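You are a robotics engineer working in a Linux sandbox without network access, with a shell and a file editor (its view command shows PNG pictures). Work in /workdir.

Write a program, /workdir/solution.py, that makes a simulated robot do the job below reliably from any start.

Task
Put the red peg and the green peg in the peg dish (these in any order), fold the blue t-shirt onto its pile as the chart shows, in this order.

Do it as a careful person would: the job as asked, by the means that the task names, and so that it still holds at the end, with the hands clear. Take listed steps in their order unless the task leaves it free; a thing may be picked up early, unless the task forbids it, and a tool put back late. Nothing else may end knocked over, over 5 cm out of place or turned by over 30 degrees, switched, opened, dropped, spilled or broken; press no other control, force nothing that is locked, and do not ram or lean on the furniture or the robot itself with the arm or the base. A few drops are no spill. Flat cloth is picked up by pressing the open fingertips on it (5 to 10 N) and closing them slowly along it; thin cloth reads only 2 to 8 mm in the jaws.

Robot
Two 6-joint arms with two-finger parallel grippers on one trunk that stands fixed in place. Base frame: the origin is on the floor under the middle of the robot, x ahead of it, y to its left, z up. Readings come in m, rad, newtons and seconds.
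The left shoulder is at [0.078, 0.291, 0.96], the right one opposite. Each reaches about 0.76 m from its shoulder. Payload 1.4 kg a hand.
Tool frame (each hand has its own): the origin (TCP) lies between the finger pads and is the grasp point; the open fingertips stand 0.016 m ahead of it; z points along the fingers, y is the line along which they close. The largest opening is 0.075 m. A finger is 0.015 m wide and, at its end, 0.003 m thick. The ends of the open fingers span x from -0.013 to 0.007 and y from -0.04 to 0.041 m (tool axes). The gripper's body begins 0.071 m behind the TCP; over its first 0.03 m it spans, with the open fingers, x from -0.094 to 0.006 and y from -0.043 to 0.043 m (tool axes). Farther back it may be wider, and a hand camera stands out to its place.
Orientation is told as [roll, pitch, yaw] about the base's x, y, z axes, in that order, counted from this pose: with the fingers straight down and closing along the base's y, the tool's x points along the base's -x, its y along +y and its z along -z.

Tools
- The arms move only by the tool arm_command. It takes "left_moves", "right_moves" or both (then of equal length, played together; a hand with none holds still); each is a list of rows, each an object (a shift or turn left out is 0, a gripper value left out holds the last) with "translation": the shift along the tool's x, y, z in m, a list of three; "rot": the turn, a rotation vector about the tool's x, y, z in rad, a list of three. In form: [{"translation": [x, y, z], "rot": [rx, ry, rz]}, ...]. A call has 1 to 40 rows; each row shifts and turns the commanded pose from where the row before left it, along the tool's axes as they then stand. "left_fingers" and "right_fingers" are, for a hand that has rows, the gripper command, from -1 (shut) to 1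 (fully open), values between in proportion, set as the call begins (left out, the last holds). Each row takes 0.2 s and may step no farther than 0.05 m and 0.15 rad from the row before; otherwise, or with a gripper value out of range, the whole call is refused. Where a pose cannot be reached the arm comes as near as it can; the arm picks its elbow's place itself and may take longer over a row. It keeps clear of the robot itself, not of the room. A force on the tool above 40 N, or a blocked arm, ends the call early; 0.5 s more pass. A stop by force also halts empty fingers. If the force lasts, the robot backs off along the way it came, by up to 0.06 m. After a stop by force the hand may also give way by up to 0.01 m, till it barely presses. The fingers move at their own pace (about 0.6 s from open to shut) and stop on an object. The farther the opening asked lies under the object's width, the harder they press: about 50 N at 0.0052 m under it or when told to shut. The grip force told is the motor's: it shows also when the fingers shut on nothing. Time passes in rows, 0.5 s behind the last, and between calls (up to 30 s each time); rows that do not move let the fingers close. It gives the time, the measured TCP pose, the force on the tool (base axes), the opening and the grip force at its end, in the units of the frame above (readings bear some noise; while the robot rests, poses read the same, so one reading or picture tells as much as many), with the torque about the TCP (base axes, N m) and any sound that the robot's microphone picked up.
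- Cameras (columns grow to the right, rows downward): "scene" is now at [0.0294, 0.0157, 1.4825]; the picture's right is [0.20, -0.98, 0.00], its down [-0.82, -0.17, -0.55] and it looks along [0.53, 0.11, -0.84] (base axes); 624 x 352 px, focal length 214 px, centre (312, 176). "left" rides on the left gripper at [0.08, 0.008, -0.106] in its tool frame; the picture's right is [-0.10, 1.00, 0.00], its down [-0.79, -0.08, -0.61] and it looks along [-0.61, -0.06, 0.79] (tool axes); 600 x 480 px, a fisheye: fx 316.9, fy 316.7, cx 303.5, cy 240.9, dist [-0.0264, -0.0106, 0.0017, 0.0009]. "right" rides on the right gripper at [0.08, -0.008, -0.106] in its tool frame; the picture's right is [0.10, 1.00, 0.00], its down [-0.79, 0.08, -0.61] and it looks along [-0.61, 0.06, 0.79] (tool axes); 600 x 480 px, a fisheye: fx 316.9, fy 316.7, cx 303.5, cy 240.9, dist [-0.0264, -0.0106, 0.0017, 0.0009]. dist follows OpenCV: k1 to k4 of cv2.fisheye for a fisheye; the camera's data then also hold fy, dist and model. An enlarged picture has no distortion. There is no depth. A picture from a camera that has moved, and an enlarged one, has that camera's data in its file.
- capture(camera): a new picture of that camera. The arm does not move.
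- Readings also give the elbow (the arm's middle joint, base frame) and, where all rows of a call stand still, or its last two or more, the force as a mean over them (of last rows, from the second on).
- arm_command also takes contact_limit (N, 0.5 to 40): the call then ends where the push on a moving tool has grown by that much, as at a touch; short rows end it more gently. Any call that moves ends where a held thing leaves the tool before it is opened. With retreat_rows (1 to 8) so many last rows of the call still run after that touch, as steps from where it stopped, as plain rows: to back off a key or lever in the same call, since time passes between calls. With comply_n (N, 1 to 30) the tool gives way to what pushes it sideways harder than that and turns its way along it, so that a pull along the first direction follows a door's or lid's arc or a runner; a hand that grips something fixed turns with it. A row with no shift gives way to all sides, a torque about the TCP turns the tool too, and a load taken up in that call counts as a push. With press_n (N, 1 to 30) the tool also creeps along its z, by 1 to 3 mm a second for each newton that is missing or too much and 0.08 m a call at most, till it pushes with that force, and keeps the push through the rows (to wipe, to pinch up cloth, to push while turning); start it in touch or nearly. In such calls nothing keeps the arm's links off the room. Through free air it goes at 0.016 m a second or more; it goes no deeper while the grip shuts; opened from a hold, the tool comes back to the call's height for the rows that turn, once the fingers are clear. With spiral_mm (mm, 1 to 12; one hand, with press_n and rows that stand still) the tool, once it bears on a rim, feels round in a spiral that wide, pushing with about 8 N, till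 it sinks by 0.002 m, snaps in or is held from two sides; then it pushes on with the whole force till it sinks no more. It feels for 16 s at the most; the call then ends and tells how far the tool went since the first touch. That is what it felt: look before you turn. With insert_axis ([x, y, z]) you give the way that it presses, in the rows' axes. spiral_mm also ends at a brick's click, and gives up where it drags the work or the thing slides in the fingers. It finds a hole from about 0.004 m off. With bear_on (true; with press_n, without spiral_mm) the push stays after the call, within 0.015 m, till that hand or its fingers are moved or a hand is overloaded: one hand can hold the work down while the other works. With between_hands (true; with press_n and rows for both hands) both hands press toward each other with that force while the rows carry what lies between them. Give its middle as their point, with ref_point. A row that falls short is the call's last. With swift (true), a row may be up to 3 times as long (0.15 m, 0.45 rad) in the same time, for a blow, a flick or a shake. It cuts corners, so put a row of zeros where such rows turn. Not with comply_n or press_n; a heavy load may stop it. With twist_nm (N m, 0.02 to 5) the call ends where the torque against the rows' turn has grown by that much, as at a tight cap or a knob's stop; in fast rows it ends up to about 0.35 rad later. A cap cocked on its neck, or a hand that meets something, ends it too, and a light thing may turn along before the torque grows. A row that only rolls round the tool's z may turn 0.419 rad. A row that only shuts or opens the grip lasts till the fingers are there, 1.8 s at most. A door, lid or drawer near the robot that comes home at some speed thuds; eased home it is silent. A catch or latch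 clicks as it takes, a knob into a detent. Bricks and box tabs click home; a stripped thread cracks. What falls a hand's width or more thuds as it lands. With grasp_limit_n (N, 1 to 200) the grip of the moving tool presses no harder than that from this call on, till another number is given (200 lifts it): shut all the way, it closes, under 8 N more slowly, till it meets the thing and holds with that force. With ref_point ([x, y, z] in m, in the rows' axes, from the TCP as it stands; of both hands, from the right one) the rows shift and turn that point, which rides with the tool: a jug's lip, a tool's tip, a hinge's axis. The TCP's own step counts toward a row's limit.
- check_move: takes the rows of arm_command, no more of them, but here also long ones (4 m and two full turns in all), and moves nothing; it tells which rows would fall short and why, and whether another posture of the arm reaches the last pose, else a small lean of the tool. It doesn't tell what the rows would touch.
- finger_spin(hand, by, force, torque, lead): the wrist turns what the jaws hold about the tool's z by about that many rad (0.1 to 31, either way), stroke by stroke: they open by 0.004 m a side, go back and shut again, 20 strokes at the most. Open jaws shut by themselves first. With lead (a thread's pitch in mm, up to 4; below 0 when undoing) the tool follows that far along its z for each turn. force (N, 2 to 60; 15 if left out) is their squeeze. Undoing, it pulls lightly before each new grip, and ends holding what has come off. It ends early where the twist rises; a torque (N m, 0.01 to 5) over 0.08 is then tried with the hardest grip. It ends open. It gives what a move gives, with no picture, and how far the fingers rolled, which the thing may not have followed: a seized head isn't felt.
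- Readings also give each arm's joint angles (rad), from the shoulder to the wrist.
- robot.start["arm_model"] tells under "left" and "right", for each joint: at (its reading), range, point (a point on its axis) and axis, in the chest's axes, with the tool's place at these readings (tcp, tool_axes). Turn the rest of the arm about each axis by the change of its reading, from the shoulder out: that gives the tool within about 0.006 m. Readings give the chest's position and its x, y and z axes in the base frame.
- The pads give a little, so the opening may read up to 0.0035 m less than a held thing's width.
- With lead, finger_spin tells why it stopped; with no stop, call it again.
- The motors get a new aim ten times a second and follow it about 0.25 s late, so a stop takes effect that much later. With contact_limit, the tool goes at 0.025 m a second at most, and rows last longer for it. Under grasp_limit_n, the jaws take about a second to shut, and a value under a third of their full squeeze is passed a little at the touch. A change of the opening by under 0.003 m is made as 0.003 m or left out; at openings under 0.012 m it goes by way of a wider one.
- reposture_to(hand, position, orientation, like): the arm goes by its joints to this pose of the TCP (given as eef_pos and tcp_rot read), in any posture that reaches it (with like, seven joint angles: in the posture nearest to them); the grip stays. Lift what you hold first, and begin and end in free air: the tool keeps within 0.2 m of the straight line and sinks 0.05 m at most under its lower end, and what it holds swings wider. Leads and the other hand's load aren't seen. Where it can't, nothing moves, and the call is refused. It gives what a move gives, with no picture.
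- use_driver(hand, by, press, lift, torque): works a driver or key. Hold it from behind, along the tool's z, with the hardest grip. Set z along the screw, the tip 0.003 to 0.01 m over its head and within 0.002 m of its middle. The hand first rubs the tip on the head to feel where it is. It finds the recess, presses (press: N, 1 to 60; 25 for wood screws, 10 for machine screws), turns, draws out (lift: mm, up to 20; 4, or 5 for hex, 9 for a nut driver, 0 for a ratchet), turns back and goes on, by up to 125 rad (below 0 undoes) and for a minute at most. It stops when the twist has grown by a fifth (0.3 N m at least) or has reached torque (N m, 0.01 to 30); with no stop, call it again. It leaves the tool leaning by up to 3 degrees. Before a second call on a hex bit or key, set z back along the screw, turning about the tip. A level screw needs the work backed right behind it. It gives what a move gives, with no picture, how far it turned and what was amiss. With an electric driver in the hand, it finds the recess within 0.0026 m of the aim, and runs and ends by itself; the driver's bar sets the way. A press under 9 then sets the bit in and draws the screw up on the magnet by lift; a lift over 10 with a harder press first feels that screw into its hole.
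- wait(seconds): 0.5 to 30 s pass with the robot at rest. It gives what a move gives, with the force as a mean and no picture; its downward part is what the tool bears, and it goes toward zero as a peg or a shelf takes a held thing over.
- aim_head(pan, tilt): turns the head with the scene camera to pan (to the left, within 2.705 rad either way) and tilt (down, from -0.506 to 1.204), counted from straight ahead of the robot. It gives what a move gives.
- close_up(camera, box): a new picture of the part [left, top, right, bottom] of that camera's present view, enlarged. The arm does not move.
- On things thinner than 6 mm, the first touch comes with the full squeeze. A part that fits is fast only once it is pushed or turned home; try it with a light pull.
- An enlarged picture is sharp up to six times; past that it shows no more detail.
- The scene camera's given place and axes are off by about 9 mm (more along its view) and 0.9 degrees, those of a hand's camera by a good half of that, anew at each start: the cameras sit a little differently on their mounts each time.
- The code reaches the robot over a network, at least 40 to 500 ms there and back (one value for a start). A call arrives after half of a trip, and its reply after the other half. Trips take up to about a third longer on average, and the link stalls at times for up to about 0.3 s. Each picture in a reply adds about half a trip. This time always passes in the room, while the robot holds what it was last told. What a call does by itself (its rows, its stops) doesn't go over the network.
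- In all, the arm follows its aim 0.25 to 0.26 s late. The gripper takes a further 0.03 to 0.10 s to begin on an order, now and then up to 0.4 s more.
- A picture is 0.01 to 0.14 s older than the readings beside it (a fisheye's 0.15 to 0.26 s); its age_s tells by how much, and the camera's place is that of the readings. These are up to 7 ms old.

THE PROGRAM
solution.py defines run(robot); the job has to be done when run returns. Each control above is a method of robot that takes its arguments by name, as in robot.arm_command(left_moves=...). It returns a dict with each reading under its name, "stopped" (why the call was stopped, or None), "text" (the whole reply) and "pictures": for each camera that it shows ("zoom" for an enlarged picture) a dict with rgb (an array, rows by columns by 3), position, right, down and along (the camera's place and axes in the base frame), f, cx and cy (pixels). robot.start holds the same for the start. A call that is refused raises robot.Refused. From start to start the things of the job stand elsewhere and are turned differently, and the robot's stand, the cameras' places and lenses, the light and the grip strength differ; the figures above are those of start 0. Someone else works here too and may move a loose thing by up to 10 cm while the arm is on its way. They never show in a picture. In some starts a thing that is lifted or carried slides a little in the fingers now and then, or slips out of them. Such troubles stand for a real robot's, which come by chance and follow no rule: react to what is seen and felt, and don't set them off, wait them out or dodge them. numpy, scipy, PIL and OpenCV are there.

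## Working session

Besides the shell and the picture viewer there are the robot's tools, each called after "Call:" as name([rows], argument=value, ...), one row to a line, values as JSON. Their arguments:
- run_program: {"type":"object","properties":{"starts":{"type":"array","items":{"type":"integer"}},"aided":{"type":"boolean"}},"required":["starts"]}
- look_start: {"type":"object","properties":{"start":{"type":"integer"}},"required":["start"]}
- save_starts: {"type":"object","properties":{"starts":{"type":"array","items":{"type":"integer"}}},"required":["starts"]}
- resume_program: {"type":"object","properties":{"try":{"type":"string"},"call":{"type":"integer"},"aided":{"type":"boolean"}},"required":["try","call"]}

Start 0 reads:
t: 0.0
left_eef_pos: [0.2973, 0.1497, 1.0092]
left_tcp_rot: [-0.016, -0.004, -0.003]
left_contact_force: [-0.9, 0.1, 0.2]
left_ft_torque: [0.01, -0.01, -0.03]
left_gripper_width: 0.075
left_grip_force: 0.0
left_joint angles: [0.485, 0.175, 0.0, 1.518, 1.436, 1.559, 0.482]
left_elbow: [0.1179, 0.269, 1.22]
right_eef_pos: [0.3124, -0.1175, 0.976]
right_tcp_rot: [0.018, -0.007, 0.003]
right_contact_force: [0.3, 1.3, 0.0]
right_ft_torque: [0.01, 0.0, 0.01]
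right_gripper_width: 0.075
right_grip_force: 0.2
right_joint angles: [0.546, 0.278, 0.0, 1.524, 1.326, 1.559, 0.543]
right_elbow: [0.1391, -0.2519, 1.2139]
chest position: [0.0, -0.0001, 0.9599]
chest axes: [[1.0, 0.0, 0.0], [0.0, 1.0, 0.0], [0.0, 0.0, 1.0]]
head pan, tilt: [0.204, 0.993]
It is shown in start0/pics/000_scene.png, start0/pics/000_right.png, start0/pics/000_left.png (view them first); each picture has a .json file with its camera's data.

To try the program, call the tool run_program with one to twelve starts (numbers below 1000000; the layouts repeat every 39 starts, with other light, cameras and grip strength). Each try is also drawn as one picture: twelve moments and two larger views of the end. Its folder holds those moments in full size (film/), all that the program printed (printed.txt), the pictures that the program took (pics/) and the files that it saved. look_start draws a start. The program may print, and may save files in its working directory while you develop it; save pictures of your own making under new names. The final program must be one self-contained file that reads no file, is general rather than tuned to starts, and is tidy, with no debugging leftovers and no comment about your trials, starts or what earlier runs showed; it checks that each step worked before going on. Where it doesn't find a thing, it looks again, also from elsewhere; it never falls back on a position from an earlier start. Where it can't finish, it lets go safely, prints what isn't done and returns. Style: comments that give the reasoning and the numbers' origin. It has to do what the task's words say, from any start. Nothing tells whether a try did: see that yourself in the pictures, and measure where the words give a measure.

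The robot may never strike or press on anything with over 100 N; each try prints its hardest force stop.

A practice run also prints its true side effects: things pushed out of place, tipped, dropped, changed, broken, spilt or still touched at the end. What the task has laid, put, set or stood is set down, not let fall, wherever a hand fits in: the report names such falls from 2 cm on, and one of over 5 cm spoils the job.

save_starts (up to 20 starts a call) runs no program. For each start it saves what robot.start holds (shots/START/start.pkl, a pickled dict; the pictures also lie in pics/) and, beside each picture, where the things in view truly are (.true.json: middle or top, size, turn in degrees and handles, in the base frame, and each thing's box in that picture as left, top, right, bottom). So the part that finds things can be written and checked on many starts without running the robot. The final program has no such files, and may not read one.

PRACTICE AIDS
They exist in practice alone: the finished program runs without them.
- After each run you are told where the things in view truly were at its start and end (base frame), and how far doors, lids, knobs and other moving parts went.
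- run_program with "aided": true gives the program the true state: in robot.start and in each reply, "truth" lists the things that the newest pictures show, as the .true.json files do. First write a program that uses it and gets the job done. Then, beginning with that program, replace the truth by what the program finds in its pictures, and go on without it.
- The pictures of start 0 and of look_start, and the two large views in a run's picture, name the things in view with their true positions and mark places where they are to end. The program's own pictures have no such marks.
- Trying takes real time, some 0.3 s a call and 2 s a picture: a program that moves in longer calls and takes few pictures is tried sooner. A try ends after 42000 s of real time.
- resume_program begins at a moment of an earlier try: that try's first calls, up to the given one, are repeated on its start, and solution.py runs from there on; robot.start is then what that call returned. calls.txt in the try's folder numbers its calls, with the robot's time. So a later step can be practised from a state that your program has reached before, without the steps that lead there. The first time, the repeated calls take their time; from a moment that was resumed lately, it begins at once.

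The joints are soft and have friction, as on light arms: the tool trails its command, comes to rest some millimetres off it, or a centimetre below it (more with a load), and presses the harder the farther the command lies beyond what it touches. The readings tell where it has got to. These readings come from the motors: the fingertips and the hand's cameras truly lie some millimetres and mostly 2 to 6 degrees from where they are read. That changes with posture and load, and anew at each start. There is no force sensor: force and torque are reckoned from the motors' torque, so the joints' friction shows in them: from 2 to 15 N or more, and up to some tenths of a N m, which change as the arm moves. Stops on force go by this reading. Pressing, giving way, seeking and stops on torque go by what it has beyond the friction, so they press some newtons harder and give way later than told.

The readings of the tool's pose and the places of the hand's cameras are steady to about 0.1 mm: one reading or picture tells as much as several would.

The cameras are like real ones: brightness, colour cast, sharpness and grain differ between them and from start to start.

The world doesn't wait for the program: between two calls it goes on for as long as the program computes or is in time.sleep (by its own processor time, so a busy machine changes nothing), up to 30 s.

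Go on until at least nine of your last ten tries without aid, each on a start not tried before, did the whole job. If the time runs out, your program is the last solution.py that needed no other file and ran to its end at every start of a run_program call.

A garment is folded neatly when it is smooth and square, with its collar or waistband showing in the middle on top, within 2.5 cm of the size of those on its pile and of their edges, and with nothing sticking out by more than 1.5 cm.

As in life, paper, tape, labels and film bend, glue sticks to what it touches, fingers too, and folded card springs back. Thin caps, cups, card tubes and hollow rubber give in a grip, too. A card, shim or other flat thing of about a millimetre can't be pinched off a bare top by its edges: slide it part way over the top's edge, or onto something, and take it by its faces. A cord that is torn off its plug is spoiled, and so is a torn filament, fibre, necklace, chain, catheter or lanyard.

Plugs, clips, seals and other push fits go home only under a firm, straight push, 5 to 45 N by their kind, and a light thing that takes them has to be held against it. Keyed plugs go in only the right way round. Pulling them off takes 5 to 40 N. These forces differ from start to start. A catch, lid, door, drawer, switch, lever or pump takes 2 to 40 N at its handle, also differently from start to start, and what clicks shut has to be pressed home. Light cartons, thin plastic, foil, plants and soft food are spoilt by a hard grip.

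```bash
cd /workdir; ls -laR . | head -50; nproc; free -g; python3 -V; pip list 2>/dev/null | head -80
```

```text
.:
total 16
drwxr-xr-x  4 agent agent 4096 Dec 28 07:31 .
drwxr-xr-x 22 root  root  4096 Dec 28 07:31 ..
drwxr-xr-x  2 agent agent 4096 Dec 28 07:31 pics
drwxr-xr-x  3 agent agent 4096 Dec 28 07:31 start0

./pics:
total 8
drwxr-xr-x 2 agent agent 4096 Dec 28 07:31 .
drwxr-xr-x 4 agent agent 4096 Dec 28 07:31 ..

./start0:
total 12
drwxr-xr-x 3 agent agent 4096 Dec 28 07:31 .
drwxr-xr-x 4 agent agent 4096 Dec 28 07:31 ..
drwxr-xr-x 2 agent agent 4096 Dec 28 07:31 pics

./start0/pics:
total 1188
drwxr-xr-x 2 agent agent   4096 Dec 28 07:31 .
drwxr-xr-x 3 agent agent   4096 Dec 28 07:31 ..
-rw-r--r-- 1 agent agent    276 Jan  1  1970 000_left.json
-rw-r--r-- 1 agent agent 434748 Jan  1  1970 000_left.png
-rw-r--r-- 1 agent agent    276 Jan  1  1970 000_right.json
-rw-r--r-- 1 agent agent 401012 Jan  1  1970 000_right.png
-rw-r--r-- 1 agent agent    197 Jan  1  1970 000_scene.json
-rw-r--r-- 1 agent agent 353562 Jan  1  1970 000_scene.png
2
               total        used        free      shared  buff/cache   available
Mem:               3           0           3           0           0           3
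Swap:              0           0           0
Python 3.13.15
```

View /workdir/start0/pics/000_scene.png

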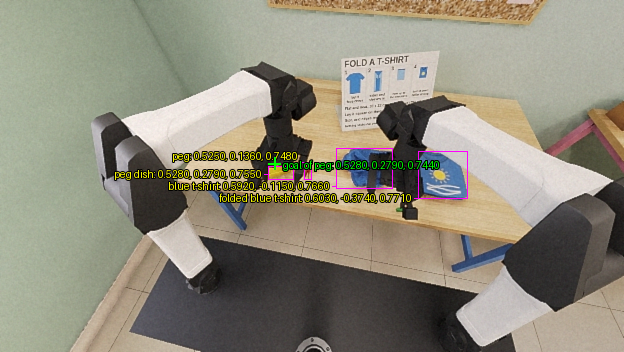

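View /workdir/start0/pics/000_right.png

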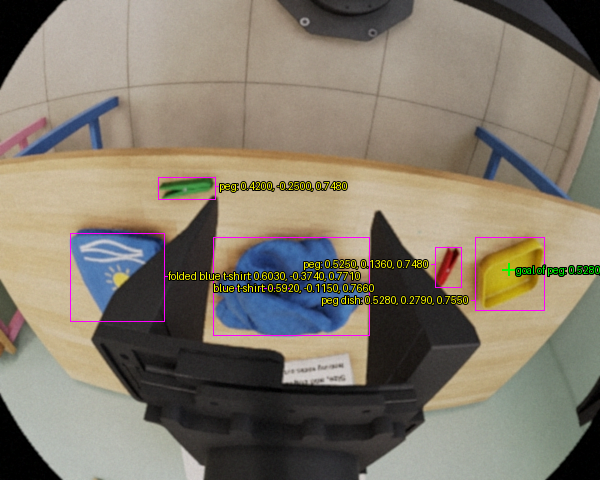

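View /workdir/start0/pics/000_left.png

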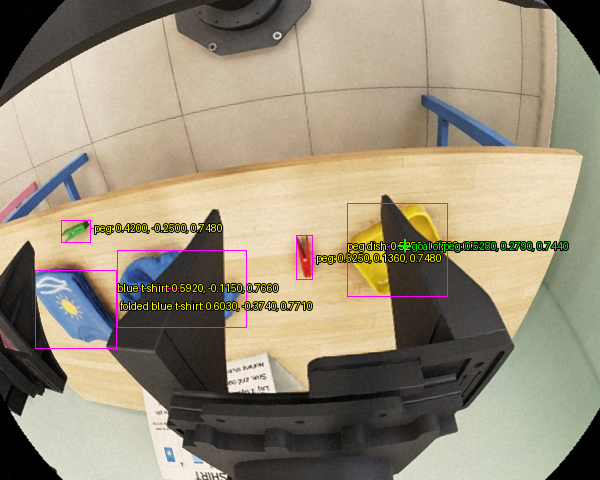

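Call:
save_starts(starts=[0,1,2,3,4,5,6,7,8,9,10,11,12,13,14,15,16,17,18,19])

```text
shots/0: start.pkl, pics/000_scene.true.json, pics/000_right.true.json, pics/000_left.true.json
shots/1: start.pkl, pics/000_scene.true.json, pics/000_right.true.json, pics/000_left.true.json
shots/2: start.pkl, pics/000_scene.true.json, pics/000_right.true.json, pics/000_left.true.json
shots/3: start.pkl, pics/000_scene.true.json, pics/000_right.true.json, pics/000_left.true.json
shots/4: start.pkl, pics/000_scene.true.json, pics/000_right.true.json, pics/000_left.true.json
shots/5: start.pkl, pics/000_scene.true.json, pics/000_right.true.json, pics/000_left.true.json
shots/6: start.pkl, pics/000_scene.true.json, pics/000_right.true.json, pics/000_left.true.json
shots/7: start.pkl, pics/000_scene.true.json, pics/000_right.true.json, pics/000_left.true.json
shots/8: start.pkl, pics/000_scene.true.json, pics/000_right.true.json, pics/000_left.true.json
shots/9: start.pkl, pics/000_scene.true.json, pics/000_right.true.json, pics/000_left.true.json
shots/10: start.pkl, pics/000_scene.true.json, pics/000_right.true.json, pics/000_left.true.json
shots/11: start.pkl, pics/000_scene.true.json, pics/000_right.true.json, pics/000_left.true.json
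shots/12: start.pkl, pics/000_scene.true.json, pics/000_right.true.json, pics/000_left.true.json
shots/13: start.pkl, pics/000_scene.true.json, pics/000_right.true.json, pics/000_left.true.json
shots/14: start.pkl, pics/000_scene.true.json, pics/000_right.true.json, pics/000_left.true.json
shots/15: start.pkl, pics/000_scene.true.json, pics/000_right.true.json, pics/000_left.true.json
shots/16: start.pkl, pics/000_scene.true.json, pics/000_right.true.json, pics/000_left.true.json
shots/17: start.pkl, pics/000_scene.true.json, pics/000_right.true.json, pics/000_left.true.json
shots/18: start.pkl, pics/000_scene.true.json, pics/000_right.true.json, pics/000_left.true.json
shots/19: start.pkl, pics/000_scene.true.json, pics/000_right.true.json, pics/000_left.true.json
```

```bash
cd /workdir; cat start0/pics/*.json; python3 -c "
import numpy, scipy, cv2, PIL; print(numpy.__version__, scipy.__version__, cv2.__version__, PIL.__version__)
import importlib
for m in ['matplotlib','torch','sklearn','skimage','numba','mujoco']:
    try:
        importlib.import_module(m); print(m,'yes')
    except Exception as e: print(m,'no')
"; which gcc g++ cc clang rustc go; df -h /workdir
```

```text
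{"position": [0.2167, 0.159, 1.1146], "right": [0.0996, 0.9949, -0.0141], "down": [0.7837, -0.0697, 0.6173], "along": [0.6132, -0.0725, -0.7866], "f": 316.9, "cx": 303.5, "cy": 240.9, "fy": 316.7, "dist": [-0.0264, -0.0106, 0.0017, 0.0009], "model": "fisheye", "age_s": 0.158}{"position": [0.2323, -0.1281, 1.0813], "right": [-0.1017, 0.9946, 0.0189], "down": [0.7824, 0.0682, 0.6191], "along": [0.6145, 0.0778, -0.7851], "f": 316.9, "cx": 303.5, "cy": 240.9, "fy": 316.7, "dist": [-0.0264, -0.0106, 0.0017, 0.0009], "model": "fisheye", "age_s": 0.214}{"position": [0.0294, 0.0157, 1.4825], "right": [0.2033, -0.9791, 0.0], "down": [-0.8204, -0.1703, -0.5459], "along": [0.5345, 0.111, -0.8379], "f": 214.1, "cx": 312.0, "cy": 176.0, "age_s": 0.015}2.3.5 1.16.1 4.12.0 12.3.0
matplotlib no
torch no
sklearn no
skimage no
numba no
mujoco yes
Filesystem      Size  Used Avail Use% Mounted on
/dev/vda        252G  1.4G   80G   2% /which: no gcc in (/usr/local/sbin:/usr/local/bin:/usr/sbin:/usr/bin:/sbin:/bin)
which: no g++ in (/usr/local/sbin:/usr/local/bin:/usr/sbin:/usr/bin:/sbin:/bin)
which: no cc in (/usr/local/sbin:/usr/local/bin:/usr/sbin:/usr/bin:/sbin:/bin)
which: no clang in (/usr/local/sbin:/usr/local/bin:/usr/sbin:/usr/bin:/sbin:/bin)
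which: no rustc in (/usr/local/sbin:/usr/local/bin:/usr/sbin:/usr/bin:/sbin:/bin)
which: no go in (/usr/local/sbin:/usr/local/bin:/usr/sbin:/usr/bin:/sbin:/bin)
```

Call:
save_starts(starts=[20,21,22,23,24,25,26,27,28,29,30,31,32,33,34,35,36,37,38])

```text
shots/20: start.pkl, pics/000_scene.true.json, pics/000_right.true.json, pics/000_left.true.json
shots/21: start.pkl, pics/000_scene.true.json, pics/000_right.true.json, pics/000_left.true.json
shots/22: start.pkl, pics/000_scene.true.json, pics/000_right.true.json, pics/000_left.true.json
shots/23: start.pkl, pics/000_scene.true.json, pics/000_right.true.json, pics/000_left.true.json
shots/24: start.pkl, pics/000_scene.true.json, pics/000_right.true.json, pics/000_left.true.json
shots/25: start.pkl, pics/000_scene.true.json, pics/000_right.true.json, pics/000_left.true.json
shots/26: start.pkl, pics/000_scene.true.json, pics/000_right.true.json, pics/000_left.true.json
shots/27: start.pkl, pics/000_scene.true.json, pics/000_right.true.json, pics/000_left.true.json
shots/28: start.pkl, pics/000_scene.true.json, pics/000_right.true.json, pics/000_left.true.json
shots/29: start.pkl, pics/000_scene.true.json, pics/000_right.true.json, pics/000_left.true.json
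shots/30: start.pkl, pics/000_scene.true.json, pics/000_right.true.json, pics/000_left.true.json
shots/31: start.pkl, pics/000_scene.true.json, pics/000_right.true.json, pics/000_left.true.json
shots/32: start.pkl, pics/000_scene.true.json, pics/000_right.true.json, pics/000_left.true.json
shots/33: start.pkl, pics/000_scene.true.json, pics/000_right.true.json, pics/000_left.true.json
shots/34: start.pkl, pics/000_scene.true.json, pics/000_right.true.json, pics/000_left.true.json
shots/35: start.pkl, pics/000_scene.true.json, pics/000_right.true.json, pics/000_left.true.json
shots/36: start.pkl, pics/000_scene.true.json, pics/000_right.true.json, pics/000_left.true.json
shots/37: start.pkl, pics/000_scene.true.json, pics/000_right.true.json, pics/000_left.true.json
shots/38: start.pkl, pics/000_scene.true.json, pics/000_right.true.json, pics/000_left.true.json
```

```bash
cd /workdir; ls -R shots/0; cat shots/0/pics/000_scene.true.json; echo; cat shots/0/pics/000_right.true.json; python3 -c "
import pickle
s=pickle.load(open('shots/0/start.pkl','rb'))
for k,v in s.items():
    if k=='pictures':
        for c,p in v.items(): print(c,{a:(b if a!='rgb' else b.shape) for a,b in p.items()})
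    else: print(k,':',v)
"
```

```text
shots/0:
pics
start.pkl

shots/0/pics:
000_left.json
000_left.png
000_left.true.json
000_right.json
000_right.png
000_right.true.json
000_scene.json
000_scene.png
000_scene.true.json
{"time_s": 0.0, "things": [{"name": "peg", "centre": [0.525, 0.136, 0.748], "size": [0.072, 0.017, 0.016], "yaw": 1.0, "tilt": 0, "foot_top_z": [0.74, 0.756], "box": [304, 162, 311, 179]}, {"name": "peg dish", "top": [0.528, 0.279, 0.744], "size": [0.122, 0.112], "yaw": -62.0}, {"name": "peg", "centre": [0.42, -0.25, 0.748], "size": [0.072, 0.017, 0.016], "yaw": 101.0, "tilt": 0, "foot_top_z": [0.74, 0.756]}, {"name": "blue t-shirt", "centre": [0.592, -0.115, 0.766], "corners": [[0.646, -0.014, 0.748], [0.489, -0.059, 0.745], [0.516, -0.181, 0.771], [0.672, -0.223, 0.747]], "top_z": 0.813, "own_corners": [[0.608, -0.125, 0.741], [0.586, -0.062, 0.741], [0.571, -0.023, 0.745], [0.643, -0.2, 0.741]], "lies_open": 0.24, "neck": [0.613, -0.002, 0.741], "box": [336, 148, 392, 188]}, {"name": "peg dish", "centre": [0.528, 0.279, 0.755], "size": [0.13, 0.12, 0.03], "yaw": -62.0, "tilt": 0, "foot_top_z": [0.74, 0.77], "box": [268, 166, 293, 179]}, {"name": "folded blue t-shirt", "centre": [0.603, -0.374, 0.771], "size": [0.189, 0.229, 0.021], "yaw": -88.0, "tilt": 0, "foot_top_z": [0.761, 0.782], "box": [418, 151, 467, 198]}]}
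{"time_s": 0.0, "things": [{"name": "peg", "centre": [0.525, 0.136, 0.748], "size": [0.072, 0.017, 0.016], "yaw": 1.0, "tilt": 0, "foot_top_z": [0.74, 0.756], "box": [435, 247, 461, 287]}, {"name": "peg dish", "top": [0.528, 0.279, 0.744], "size": [0.122, 0.112], "yaw": -62.0}, {"name": "peg", "centre": [0.42, -0.25, 0.748], "size": [0.072, 0.017, 0.016], "yaw": 101.0, "tilt": 0, "foot_top_z": [0.74, 0.756], "box": [158, 177, 215, 199]}, {"name": "blue t-shirt", "centre": [0.592, -0.115, 0.766], "corners": [[0.646, -0.014, 0.748], [0.489, -0.059, 0.745], [0.516, -0.181, 0.771], [0.672, -0.223, 0.747]], "top_z": 0.813, "own_corners": [[0.608, -0.125, 0.741], [0.586, -0.062, 0.741], [0.571, -0.023, 0.745], [0.643, -0.2, 0.741]], "lies_open": 0.24, "neck": [0.613, -0.002, 0.741], "box": [213, 237, 369, 335]}, {"name": "peg dish", "centre": [0.528, 0.279, 0.755], "size": [0.13, 0.12, 0.03], "yaw": -62.0, "tilt": 0, "foot_top_z": [0.74, 0.77], "box": [475, 237, 544, 310]}, {"name": "folded blue t-shirt", "centre": [0.603, -0.374, 0.771], "size": [0.189, 0.229, 0.021], "yaw": -88.0, "tilt": 0, "foot_top_z": [0.761, 0.782], "box": [70, 233, 164, 321]}]}stopped : None
text : t: 0.0
left_eef_pos: [0.2973, 0.1497, 1.0092]
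left_tcp_rot: [-0.016, -0.004, -0.003]
left_contact_force: [-0.9, 0.1, 0.2]
left_ft_torque: [0.01, -0.01, -0.03]
left_gripper_width: 0.075
left_grip_force: 0.0
left_joint angles: [0.485, 0.175, 0.0, 1.518, 1.436, 1.559, 0.482]
left_elbow: [0.1179, 0.269, 1.22]
right_eef_pos: [0.3124, -0.1175, 0.976]
right_tcp_rot: [0.018, -0.007, 0.003]
right_contact_force: [0.3, 1.3, 0.0]
right_ft_torque: [0.01, 0.0, 0.01]
right_gripper_width: 0.075
right_grip_force: 0.2
right_joint angles: [0.546, 0.278, 0.0, 1.524, 1.326, 1.559, 0.543]
right_elbow: [0.1391, -0.2519, 1.2139]
chest position: [0.0, -0.0001, 0.9599]
chest axes: [[1.0, 0.0, 0.0], [0.0, 1.0, 0.0], [0.0, 0.0, 1.0]]
head pan, tilt: [0.204, 0.993]
t : 0.0
left_eef_pos : [0.2973, 0.1497, 1.0092]
left_tcp_rot : [-0.016, -0.004, -0.003]
left_contact_force : [-0.9, 0.1, 0.2]
left_ft_torque : [0.01, -0.01, -0.03]
left_gripper_width : 0.075
left_grip_force : 0.0
left_joint angles : [0.485, 0.175, 0.0, 1.518, 1.436, 1.559, 0.482]
left_elbow : [0.1179, 0.269, 1.22]
right_eef_pos : [0.3124, -0.1175, 0.976]
right_tcp_rot : [0.018, -0.007, 0.003]
right_contact_force : [0.3, 1.3, 0.0]
right_ft_torque : [0.01, 0.0, 0.01]
right_gripper_width : 0.075
right_grip_force : 0.2
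right_joint angles : [0.546, 0.278, 0.0, 1.524, 1.326, 1.559, 0.543]
right_elbow : [0.1391, -0.2519, 1.2139]
chest position : [0.0, -0.0001, 0.9599]
chest axes : [[1.0, 0.0, 0.0], [0.0, 1.0, 0.0], [0.0, 0.0, 1.0]]
head pan, tilt : [0.204, 0.993]
scene {'position': array([0.0294, 0.0157, 1.4825]), 'right': array([ 0.2033, -0.9791,  0.    ]), 'down': array([-0.8204, -0.1703, -0.5459]), 'along': array([ 0.5345,  0.111 , -0.8379]), 'f': 214.1, 'cx': 312.0, 'cy': 176.0, 'age_s': 0.015, 'rgb': (352, 624, 3)}
right {'position': array([ 0.2323, -0.1281,  1.0813]), 'right': array([-0.1017,  0.9946,  0.0189]), 'down': array([0.7824, 0.0682, 0.6191]), 'along': array([ 0.6145,  0.0778, -0.7851]), 'f': 316.9, 'cx': 303.5, 'cy': 240.9, 'fy': 316.7, 'dist': array([-0.0264, -0.0106,  0.0017,  0.0009]), 'model': 'fisheye', 'age_s': 0.214, 'rgb': (480, 600, 3)}
left {'position': array([0.2167, 0.159 , 1.1146]), 'right': array([ 0.0996,  0.9949, -0.0141]), 'down': array([ 0.7837, -0.0697,  0.6173]), 'along': array([ 0.6132, -0.0725, -0.7866]), 'f': 316.9, 'cx': 303.5, 'cy': 240.9, 'fy': 316.7, 'dist': array([-0.0264, -0.0106,  0.0017,  0.0009]), 'model': 'fisheye', 'age_s': 0.158, 'rgb': (480, 600, 3)}
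arm_model : {'left': {'at': [0.48468, 0.17436, 0.0, 1.51931, 1.43693, 1.55823, 0.48189], 'range': [[-2.58309, 3.01942], [-1.53589, 2.05949], [0.0, 0.0], [0.03491, 3.05433], [-1.53589, 1.53589], [0.03491, 3.10669], [-2.05949, 2.05949]], 'point': [[0.06, 0.3, -0.0409], [0.0777, 0.2907, 0.0], [0.0777, 0.2907, 0.0], [0.1182, 0.2693, 0.26], [0.3399, 0.1526, 0.2895], [0.3756, 0.1338, 0.216], [0.3407, 0.1517, 0.1802]], 'axis': [[0.0, 0.0, -1.0], [0.4659, 0.8848, 0.0], [0.0, 0.0, 0.0], [0.4659, 0.8848, 0.0], [0.4659, 0.8848, 0.0], [0.8848, -0.4659, 0.011], [-0.0039, 0.0162, 0.9999]], 'slides': [False, False, False, False, False, False, False], 'tcp': [0.2973, 0.1497, 0.0491], 'tool_axes': [[-1.0, 0.0027, -0.004], [0.0028, 0.9999, -0.0162], [0.0039, -0.0162, -0.9999]]}, 'right': {'at': [0.54629, 0.27681, 0.0, 1.52385, 1.32593, 1.5584, 0.54262], 'range': [[-2.58309, 3.01942], [-1.53589, 2.05949], [0.0, 0.0], [0.03491, 3.05433], [-1.53589, 1.53589], [0.03491, 3.10669], [-2.05949, 2.05949]], 'point': [[0.06, -0.3, -0.0409], [0.0771, -0.2896, 0.0], [0.0771, -0.2896, 0.0], [0.1387, -0.2521, 0.2539], [0.3543, -0.1211, 0.2565], [0.389, -0.1, 0.1831], [0.3554, -0.1199, 0.1472]], 'axis': [[0.0, 0.0, 1.0], [-0.5194, 0.8545, 0.0], [0.0, 0.0, 0.0], [-0.5194, 0.8545, 0.0], [-0.5194, 0.8545, 0.0], [-0.8544, -0.5194, -0.0149], [0.0063, 0.0183, -0.9998]], 'slides': [False, False, False, False, False, False, False], 'tcp': [0.3123, -0.1176, 0.016], 'tool_axes': [[-1.0, -0.0037, -0.0064], [-0.0038, 0.9998, 0.0183], [0.0063, 0.0183, -0.9998]]}}
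```

```bash
cd /workdir; mkdir -p tools view; cat > tools/sheet.py <<'E'
import sys, numpy as np, cv2
def sheet(ims, cols, out, scale=1.0, labels=None):
    ims=[cv2.imread(i) if isinstance(i,str) else i for i in ims]
    ims=[cv2.resize(i,None,fx=scale,fy=scale,interpolation=cv2.INTER_AREA if scale<1 else cv2.INTER_CUBIC) for i in ims]
    h=max(i.shape[0] for i in ims); w=max(i.shape[1] for i in ims)
    rows=(len(ims)+cols-1)//cols
    S=np.zeros((rows*h,cols*w,3),np.uint8)
    for k,i in enumerate(ims):
        if i.ndim==2: i=cv2.cvtColor(i,cv2.COLOR_GRAY2BGR)
        r,c=divmod(k,cols); S[r*h:r*h+i.shape[0],c*w:c*w+i.shape[1]]=i
        if labels: 
            cv2.putText(S,str(labels[k]),(c*w+4,r*h+16),0,0.5,(0,0,0),3); cv2.putText(S,str(labels[k]),(c*w+4,r*h+16),0,0.5,(0,255,255),1)
    cv2.imwrite(out,S)
if __name__=='__main__':
    out,cols,scale=sys.argv[1],int(sys.argv[2]),float(sys.argv[3])
    fs=sys.argv[4:]
    sheet(fs,cols,out,scale,[f.split('/')[-1][:-4] for f in fs])
E
python3 -c "
import sys; sys.path.insert(0,'tools')
from sheet import sheet
sheet([f'shots/{i}/pics/000_scene.png' for i in range(12)],3,'view/a.png',1,list(range(12)))
sheet([f'shots/{i}/pics/000_right.png' for i in range(12)],4,'view/b.png',0.8,list(range(12)))
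import json
for i in range(39):
    th={}
    for c in ['scene','left','right']:
        for t in json.load(open(f'shots/{i}/pics/000_{c}.true.json'))['things']:
            if 'centre' in t: th[(t['name'],tuple(t['centre']))]=t
    print(i, ' | '.join(f\"{t['name']} {t['centre']} {t.get('yaw','')} {t.get('size','') if 'fold' in t['name'] else ''} {t.get('lies_open','')}\" for t in sorted(th.values(),key=lambda t:t['name'])))
"
```

```text
0 blue t-shirt [0.592, -0.115, 0.766]   0.24 | folded blue t-shirt [0.603, -0.374, 0.771] -88.0 [0.189, 0.229, 0.021]  | peg [0.525, 0.136, 0.748] 1.0   | peg [0.42, -0.25, 0.748] 101.0   | peg dish [0.528, 0.279, 0.755] -62.0  
1 blue t-shirt [0.597, 0.18, 0.766]   0.24 | folded blue t-shirt [0.518, -0.212, 0.771] -94.0 [0.189, 0.229, 0.021]  | folded blue t-shirt [0.528, -0.224, 0.75] -97.0 [0.189, 0.229, 0.021]  | peg [0.419, 0.05, 0.748] -85.0   | peg [0.475, -0.059, 0.748] -126.0   | peg dish [0.446, 0.457, 0.755] -177.0  
2 blue t-shirt [0.461, 0.1, 0.766]   0.24 | folded blue t-shirt [0.463, -0.336, 0.771] -86.0 [0.189, 0.229, 0.021]  | folded blue t-shirt [0.476, -0.341, 0.75] -88.0 [0.189, 0.229, 0.021]  | peg [0.312, 0.27, 0.748] -15.0   | peg [0.446, -0.081, 0.748] 12.0   | peg dish [0.48, 0.43, 0.755] -90.0  
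3 blue t-shirt [0.423, -0.113, 0.766]   0.24 | folded blue t-shirt [0.367, -0.473, 0.771] -93.0 [0.189, 0.229, 0.021]  | folded blue t-shirt [0.377, -0.484, 0.75] -95.0 [0.189, 0.229, 0.021]  | peg [0.399, 0.238, 0.748] -24.0   | peg [0.347, -0.27, 0.748] 53.0   | peg dish [0.279, 0.13, 0.755] 97.0  
4 blue t-shirt [0.47, -0.047, 0.766]   0.24 | folded blue t-shirt [0.541, -0.366, 0.771] -101.0 [0.189, 0.229, 0.021]  | folded blue t-shirt [0.549, -0.379, 0.75] -104.0 [0.189, 0.229, 0.021]  | peg [0.376, 0.173, 0.748] 27.0   | peg [0.345, -0.433, 0.748] 60.0   | peg dish [0.446, 0.405, 0.755] -170.0  
5 blue t-shirt [0.441, 0.107, 0.766]   0.24 | folded blue t-shirt [0.473, -0.338, 0.771] -71.0 [0.189, 0.229, 0.021]  | folded blue t-shirt [0.486, -0.339, 0.75] -73.0 [0.189, 0.229, 0.021]  | peg [0.301, 0.33, 0.748] -173.0   | peg [0.287, -0.029, 0.748] -13.0   | peg dish [0.48, 0.43, 0.755] -90.0  
6 blue t-shirt [0.542, 0.009, 0.766]   0.24 | folded blue t-shirt [0.638, -0.372, 0.771] -78.0 [0.189, 0.229, 0.021]  | folded blue t-shirt [0.651, -0.371, 0.75] -80.0 [0.189, 0.229, 0.021]  | peg [0.386, 0.258, 0.748] -33.0   | peg [0.338, -0.443, 0.748] -161.0   | peg dish [0.37, 0.458, 0.755] 1.0  
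7 blue t-shirt [0.566, -0.113, 0.766]   0.24 | folded blue t-shirt [0.564, -0.384, 0.771] -96.0 [0.189, 0.229, 0.021]  | folded blue t-shirt [0.573, -0.399, 0.75] -99.0 [0.189, 0.229, 0.021]  | peg [0.386, 0.133, 0.748] 121.0   | peg [0.396, -0.266, 0.748] -115.0   | peg dish [0.458, 0.348, 0.755] 75.0  
8 blue t-shirt [0.454, 0.163, 0.766]   0.24 | folded blue t-shirt [0.417, -0.224, 0.771] -77.0 [0.189, 0.229, 0.021]  | folded blue t-shirt [0.431, -0.223, 0.75] -80.0 [0.189, 0.229, 0.021]  | peg [0.364, 0.373, 0.748] -116.0   | peg [0.243, -0.265, 0.748] -115.0   | peg dish [0.251, 0.532, 0.755] -97.0  
9 blue t-shirt [0.488, 0.106, 0.766]   0.24 | folded blue t-shirt [0.456, -0.29, 0.771] -117.0 [0.189, 0.229, 0.021]  | folded blue t-shirt [0.46, -0.297, 0.75] -119.0 [0.189, 0.229, 0.021]  | peg [0.314, 0.537, 0.748] -128.0   | peg [0.35, -0.03, 0.748] -160.0   | peg dish [0.379, 0.348, 0.755] 86.0  
10 blue t-shirt [0.489, 0.158, 0.766]   0.24 | folded blue t-shirt [0.56, -0.242, 0.771] -66.0 [0.189, 0.229, 0.021]  | folded blue t-shirt [0.572, -0.245, 0.75] -69.0 [0.189, 0.229, 0.021]  | peg [0.483, 0.577, 0.748] 18.0   | peg [0.391, -0.005, 0.748] -108.0   | peg dish [0.335, 0.435, 0.755] 71.0  
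11 blue t-shirt [0.459, 0.087, 0.766]   0.24 | folded blue t-shirt [0.411, -0.154, 0.771] -73.0 [0.189, 0.229, 0.021]  | folded blue t-shirt [0.424, -0.153, 0.75] -76.0 [0.189, 0.229, 0.021]  | peg [0.34, 0.313, 0.748] -107.0   | peg [0.233, -0.201, 0.748] -107.0   | peg dish [0.359, 0.468, 0.755] 2.0  
12 blue t-shirt [0.402, 0.115, 0.766]   0.24 | folded blue t-shirt [0.412, -0.123, 0.771] -83.0 [0.189, 0.229, 0.021]  | folded blue t-shirt [0.425, -0.125, 0.75] -86.0 [0.189, 0.229, 0.021]  | peg [0.214, 0.17, 0.748] 175.0   | peg [0.24, -0.188, 0.748] -69.0   | peg dish [0.304, 0.388, 0.755] 138.0  
13 blue t-shirt [0.489, 0.043, 0.766]   0.24 | folded blue t-shirt [0.434, -0.189, 0.771] -89.0 [0.189, 0.229, 0.021]  | folded blue t-shirt [0.444, -0.197, 0.75] -92.0 [0.189, 0.229, 0.021]  | peg [0.466, 0.294, 0.748] -33.0   | peg [0.325, -0.423, 0.748] 147.0   | peg dish [0.367, 0.487, 0.755] 115.0  
14 blue t-shirt [0.445, 0.171, 0.766]   0.24 | folded blue t-shirt [0.361, -0.248, 0.771] -102.0 [0.189, 0.229, 0.021]  | folded blue t-shirt [0.369, -0.261, 0.75] -105.0 [0.189, 0.229, 0.021]  | peg [0.264, 0.314, 0.748] 15.0   | peg [0.415, 0.012, 0.748] -105.0   | peg dish [0.355, 0.556, 0.755] 93.0  
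15 blue t-shirt [0.389, -0.046, 0.766]   0.24 | folded blue t-shirt [0.461, -0.394, 0.771] -88.0 [0.189, 0.229, 0.021]  | peg [0.38, 0.216, 0.748] 78.0   | peg [0.373, -0.228, 0.748] -67.0   | peg dish [0.48, 0.33, 0.755] -90.0  
16 blue t-shirt [0.432, -0.194, 0.766]   0.24 | folded blue t-shirt [0.454, -0.548, 0.771] -90.0 [0.189, 0.229, 0.021]  | folded blue t-shirt [0.465, -0.557, 0.75] -92.0 [0.189, 0.229, 0.021]  | peg [0.349, 0.275, 0.748] -48.0   | peg [0.394, -0.322, 0.748] -155.0   | peg dish [0.403, 0.107, 0.755] -28.0  
17 blue t-shirt [0.442, -0.102, 0.766]   0.24 | peg [0.324, 0.027, 0.748] 57.0   | peg [0.457, -0.299, 0.748] -161.0   | peg dish [0.48, 0.23, 0.755] -90.0  
18 blue t-shirt [0.41, 0.108, 0.766]   0.24 | folded blue t-shirt [0.416, -0.143, 0.771] -73.0 [0.189, 0.229, 0.021]  | folded blue t-shirt [0.43, -0.143, 0.75] -76.0 [0.189, 0.229, 0.021]  | peg [0.203, 0.459, 0.748] 16.0   | peg [0.206, -0.065, 0.748] 122.0   | peg dish [0.38, 0.53, 0.755] -90.0  
19 blue t-shirt [0.456, 0.001, 0.766]   0.24 | folded blue t-shirt [0.475, -0.41, 0.771] -120.0 [0.189, 0.229, 0.021]  | folded blue t-shirt [0.479, -0.418, 0.75] -122.0 [0.189, 0.229, 0.021]  | peg [0.386, 0.204, 0.748] 125.0   | peg [0.357, -0.207, 0.748] -14.0   | peg dish [0.48, 0.33, 0.755] -90.0  
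20 blue t-shirt [0.457, -0.08, 0.766]   0.24 | peg [0.34, 0.169, 0.748] 128.0   | peg [0.367, -0.409, 0.748] -99.0   | peg dish [0.357, 0.332, 0.755] 127.0  
21 blue t-shirt [0.365, 0.131, 0.766]   0.24 | folded blue t-shirt [0.464, -0.096, 0.771] -92.0 [0.189, 0.229, 0.021]  | folded blue t-shirt [0.474, -0.107, 0.75] -95.0 [0.189, 0.229, 0.021]  | peg [0.413, 0.565, 0.748] -106.0   | peg [0.237, -0.082, 0.748] 1.0   | peg dish [0.34, 0.39, 0.755] -169.0  
22 blue t-shirt [0.422, -0.186, 0.766]   0.24 | folded blue t-shirt [0.109, -0.406, 0.771] -141.0 [0.189, 0.229, 0.021]  | folded blue t-shirt [0.106, -0.423, 0.75] -143.0 [0.189, 0.229, 0.021]  | folding chart [0.622, -0.43, 0.873] -118.0 [0.42, 0.193, 0.265]  | peg [0.384, 0.111, 0.748] 177.0   | peg [0.244, -0.173, 0.748] 50.0  
23 blue t-shirt [0.46, -0.23, 0.766]   0.24 | folded blue t-shirt [0.245, -0.446, 0.771] -119.0 [0.189, 0.229, 0.021]  | folded blue t-shirt [0.255, -0.455, 0.75] -122.0 [0.189, 0.229, 0.021]  | folding chart [0.664, -0.464, 0.873] -123.0 [0.42, 0.193, 0.265]  | peg [0.585, -0.006, 0.748] -40.0   | peg [0.206, -0.222, 0.748] 21.0  
24 blue t-shirt [0.56, 0.167, 0.766]   0.24 | folded blue t-shirt [0.559, -0.23, 0.771] -108.0 [0.189, 0.229, 0.021]  | peg [0.464, 0.415, 0.748] 28.0   | peg [0.356, 0.13, 0.748] -98.0   | peg dish [0.53, 0.53, 0.755] -90.0  
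25 blue t-shirt [0.444, 0.131, 0.766]   0.24 | folded blue t-shirt [0.479, -0.333, 0.771] -83.0 [0.189, 0.229, 0.021]  | peg [0.303, 0.389, 0.748] -30.0   | peg [0.252, -0.04, 0.748] 113.0   | peg dish [0.43, 0.43, 0.755] -90.0  
26 blue t-shirt [0.523, 0.063, 0.766]   0.24 | folded blue t-shirt [0.462, -0.251, 0.771] -77.0 [0.189, 0.229, 0.021]  | folded blue t-shirt [0.475, -0.25, 0.75] -79.0 [0.189, 0.229, 0.021]  | peg [0.337, 0.217, 0.748] 143.0   | peg [0.362, 0.063, 0.748] 81.0   | peg dish [0.419, 0.389, 0.755] -38.0  
27 blue t-shirt [0.456, 0.034, 0.766]   0.24 | folded blue t-shirt [0.508, -0.268, 0.771] -111.0 [0.189, 0.229, 0.021]  | folded blue t-shirt [0.514, -0.275, 0.75] -114.0 [0.189, 0.229, 0.021]  | peg [0.293, 0.205, 0.748] -89.0   | peg [0.305, -0.292, 0.748] -67.0   | peg dish [0.48, 0.38, 0.755] -90.0  
28 blue t-shirt [0.514, 0.058, 0.766]   0.24 | peg [0.342, 0.282, 0.748] 41.0   | peg [0.356, -0.228, 0.748] 123.0   | peg dish [0.53, 0.38, 0.755] -90.0  
29 blue t-shirt [0.511, -0.354, 0.766]   0.24 | peg [0.499, -0.093, 0.748] -44.0   | peg [0.231, -0.37, 0.748] 161.0  
30 blue t-shirt [0.513, -0.035, 0.766]   0.24 | folded blue t-shirt [0.533, -0.399, 0.771] -90.0 [0.189, 0.229, 0.021]  | folded blue t-shirt [0.543, -0.407, 0.75] -93.0 [0.189, 0.229, 0.021]  | peg [0.35, 0.026, 0.748] 12.0   | peg [0.384, -0.15, 0.748] 47.0   | peg dish [0.415, 0.263, 0.755] -99.0  
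31 blue t-shirt [0.556, 0.15, 0.766]   0.24 | folded blue t-shirt [0.513, -0.254, 0.771] -112.0 [0.189, 0.229, 0.021]  | folded blue t-shirt [0.519, -0.261, 0.75] -115.0 [0.189, 0.229, 0.021]  | peg [0.355, 0.331, 0.748] -139.0   | peg [0.477, -0.014, 0.748] 83.0   | peg dish [0.411, 0.55, 0.755] -131.0  
32 blue t-shirt [0.403, -0.017, 0.766]   0.24 | folded blue t-shirt [0.432, -0.347, 0.771] -88.0 [0.189, 0.229, 0.021]  | folded blue t-shirt [0.443, -0.354, 0.75] -91.0 [0.189, 0.229, 0.021]  | peg [0.211, 0.211, 0.748] 130.0   | peg [0.186, 0.04, 0.748] -125.0   | peg dish [0.38, 0.38, 0.755] -90.0  
33 blue t-shirt [0.365, -0.341, 0.766]   0.24 | folded blue t-shirt [0.155, -0.51, 0.771] -143.0 [0.189, 0.229, 0.021]  | folded blue t-shirt [0.151, -0.527, 0.75] -145.0 [0.189, 0.229, 0.021]  | folding chart [0.576, -0.537, 0.873] -137.0 [0.42, 0.193, 0.265]  | peg [0.392, 0.022, 0.748] -173.0   | peg [0.233, -0.248, 0.748] 48.0   | peg dish [0.494, -0.056, 0.755] 156.0  
34 blue t-shirt [0.545, 0.198, 0.766]   0.24 | folded blue t-shirt [0.569, -0.102, 0.771] -104.0 [0.189, 0.229, 0.021]  | folded blue t-shirt [0.577, -0.113, 0.75] -106.0 [0.189, 0.229, 0.021]  | peg [0.373, 0.312, 0.748] 176.0   | peg [0.363, 0.021, 0.748] -121.0  
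35 blue t-shirt [0.486, 0.079, 0.766]   0.24 | folded blue t-shirt [0.565, -0.337, 0.771] -59.0 [0.189, 0.229, 0.021]  | folded blue t-shirt [0.577, -0.342, 0.75] -62.0 [0.189, 0.229, 0.021]  | peg [0.393, 0.521, 0.748] 55.0   | peg [0.498, -0.102, 0.748] 87.0   | peg dish [0.53, 0.43, 0.755] -90.0  
36 blue t-shirt [0.414, -0.158, 0.766]   0.24 | peg [0.442, 0.107, 0.748] 168.0   | peg [0.333, -0.322, 0.748] -77.0   | peg dish [0.48, 0.23, 0.755] -90.0  
37 blue t-shirt [0.447, 0.0, 0.766]   0.24 | folded blue t-shirt [0.414, -0.383, 0.771] -102.0 [0.189, 0.229, 0.021]  | folded blue t-shirt [0.422, -0.397, 0.75] -104.0 [0.189, 0.229, 0.021]  | peg [0.302, 0.229, 0.748] -150.0   | peg [0.357, -0.149, 0.748] -32.0   | peg dish [0.43, 0.38, 0.755] -90.0  
38 blue t-shirt [0.429, -0.063, 0.766]   0.24 | folded blue t-shirt [0.446, -0.42, 0.771] -88.0 [0.189, 0.229, 0.021]  | folded blue t-shirt [0.457, -0.427, 0.75] -91.0 [0.189, 0.229, 0.021]  | peg [0.257, -0.106, 0.748] 66.0   | peg [0.382, -0.269, 0.748] -4.0   | peg dish [0.43, 0.28, 0.755] -90.0  
```

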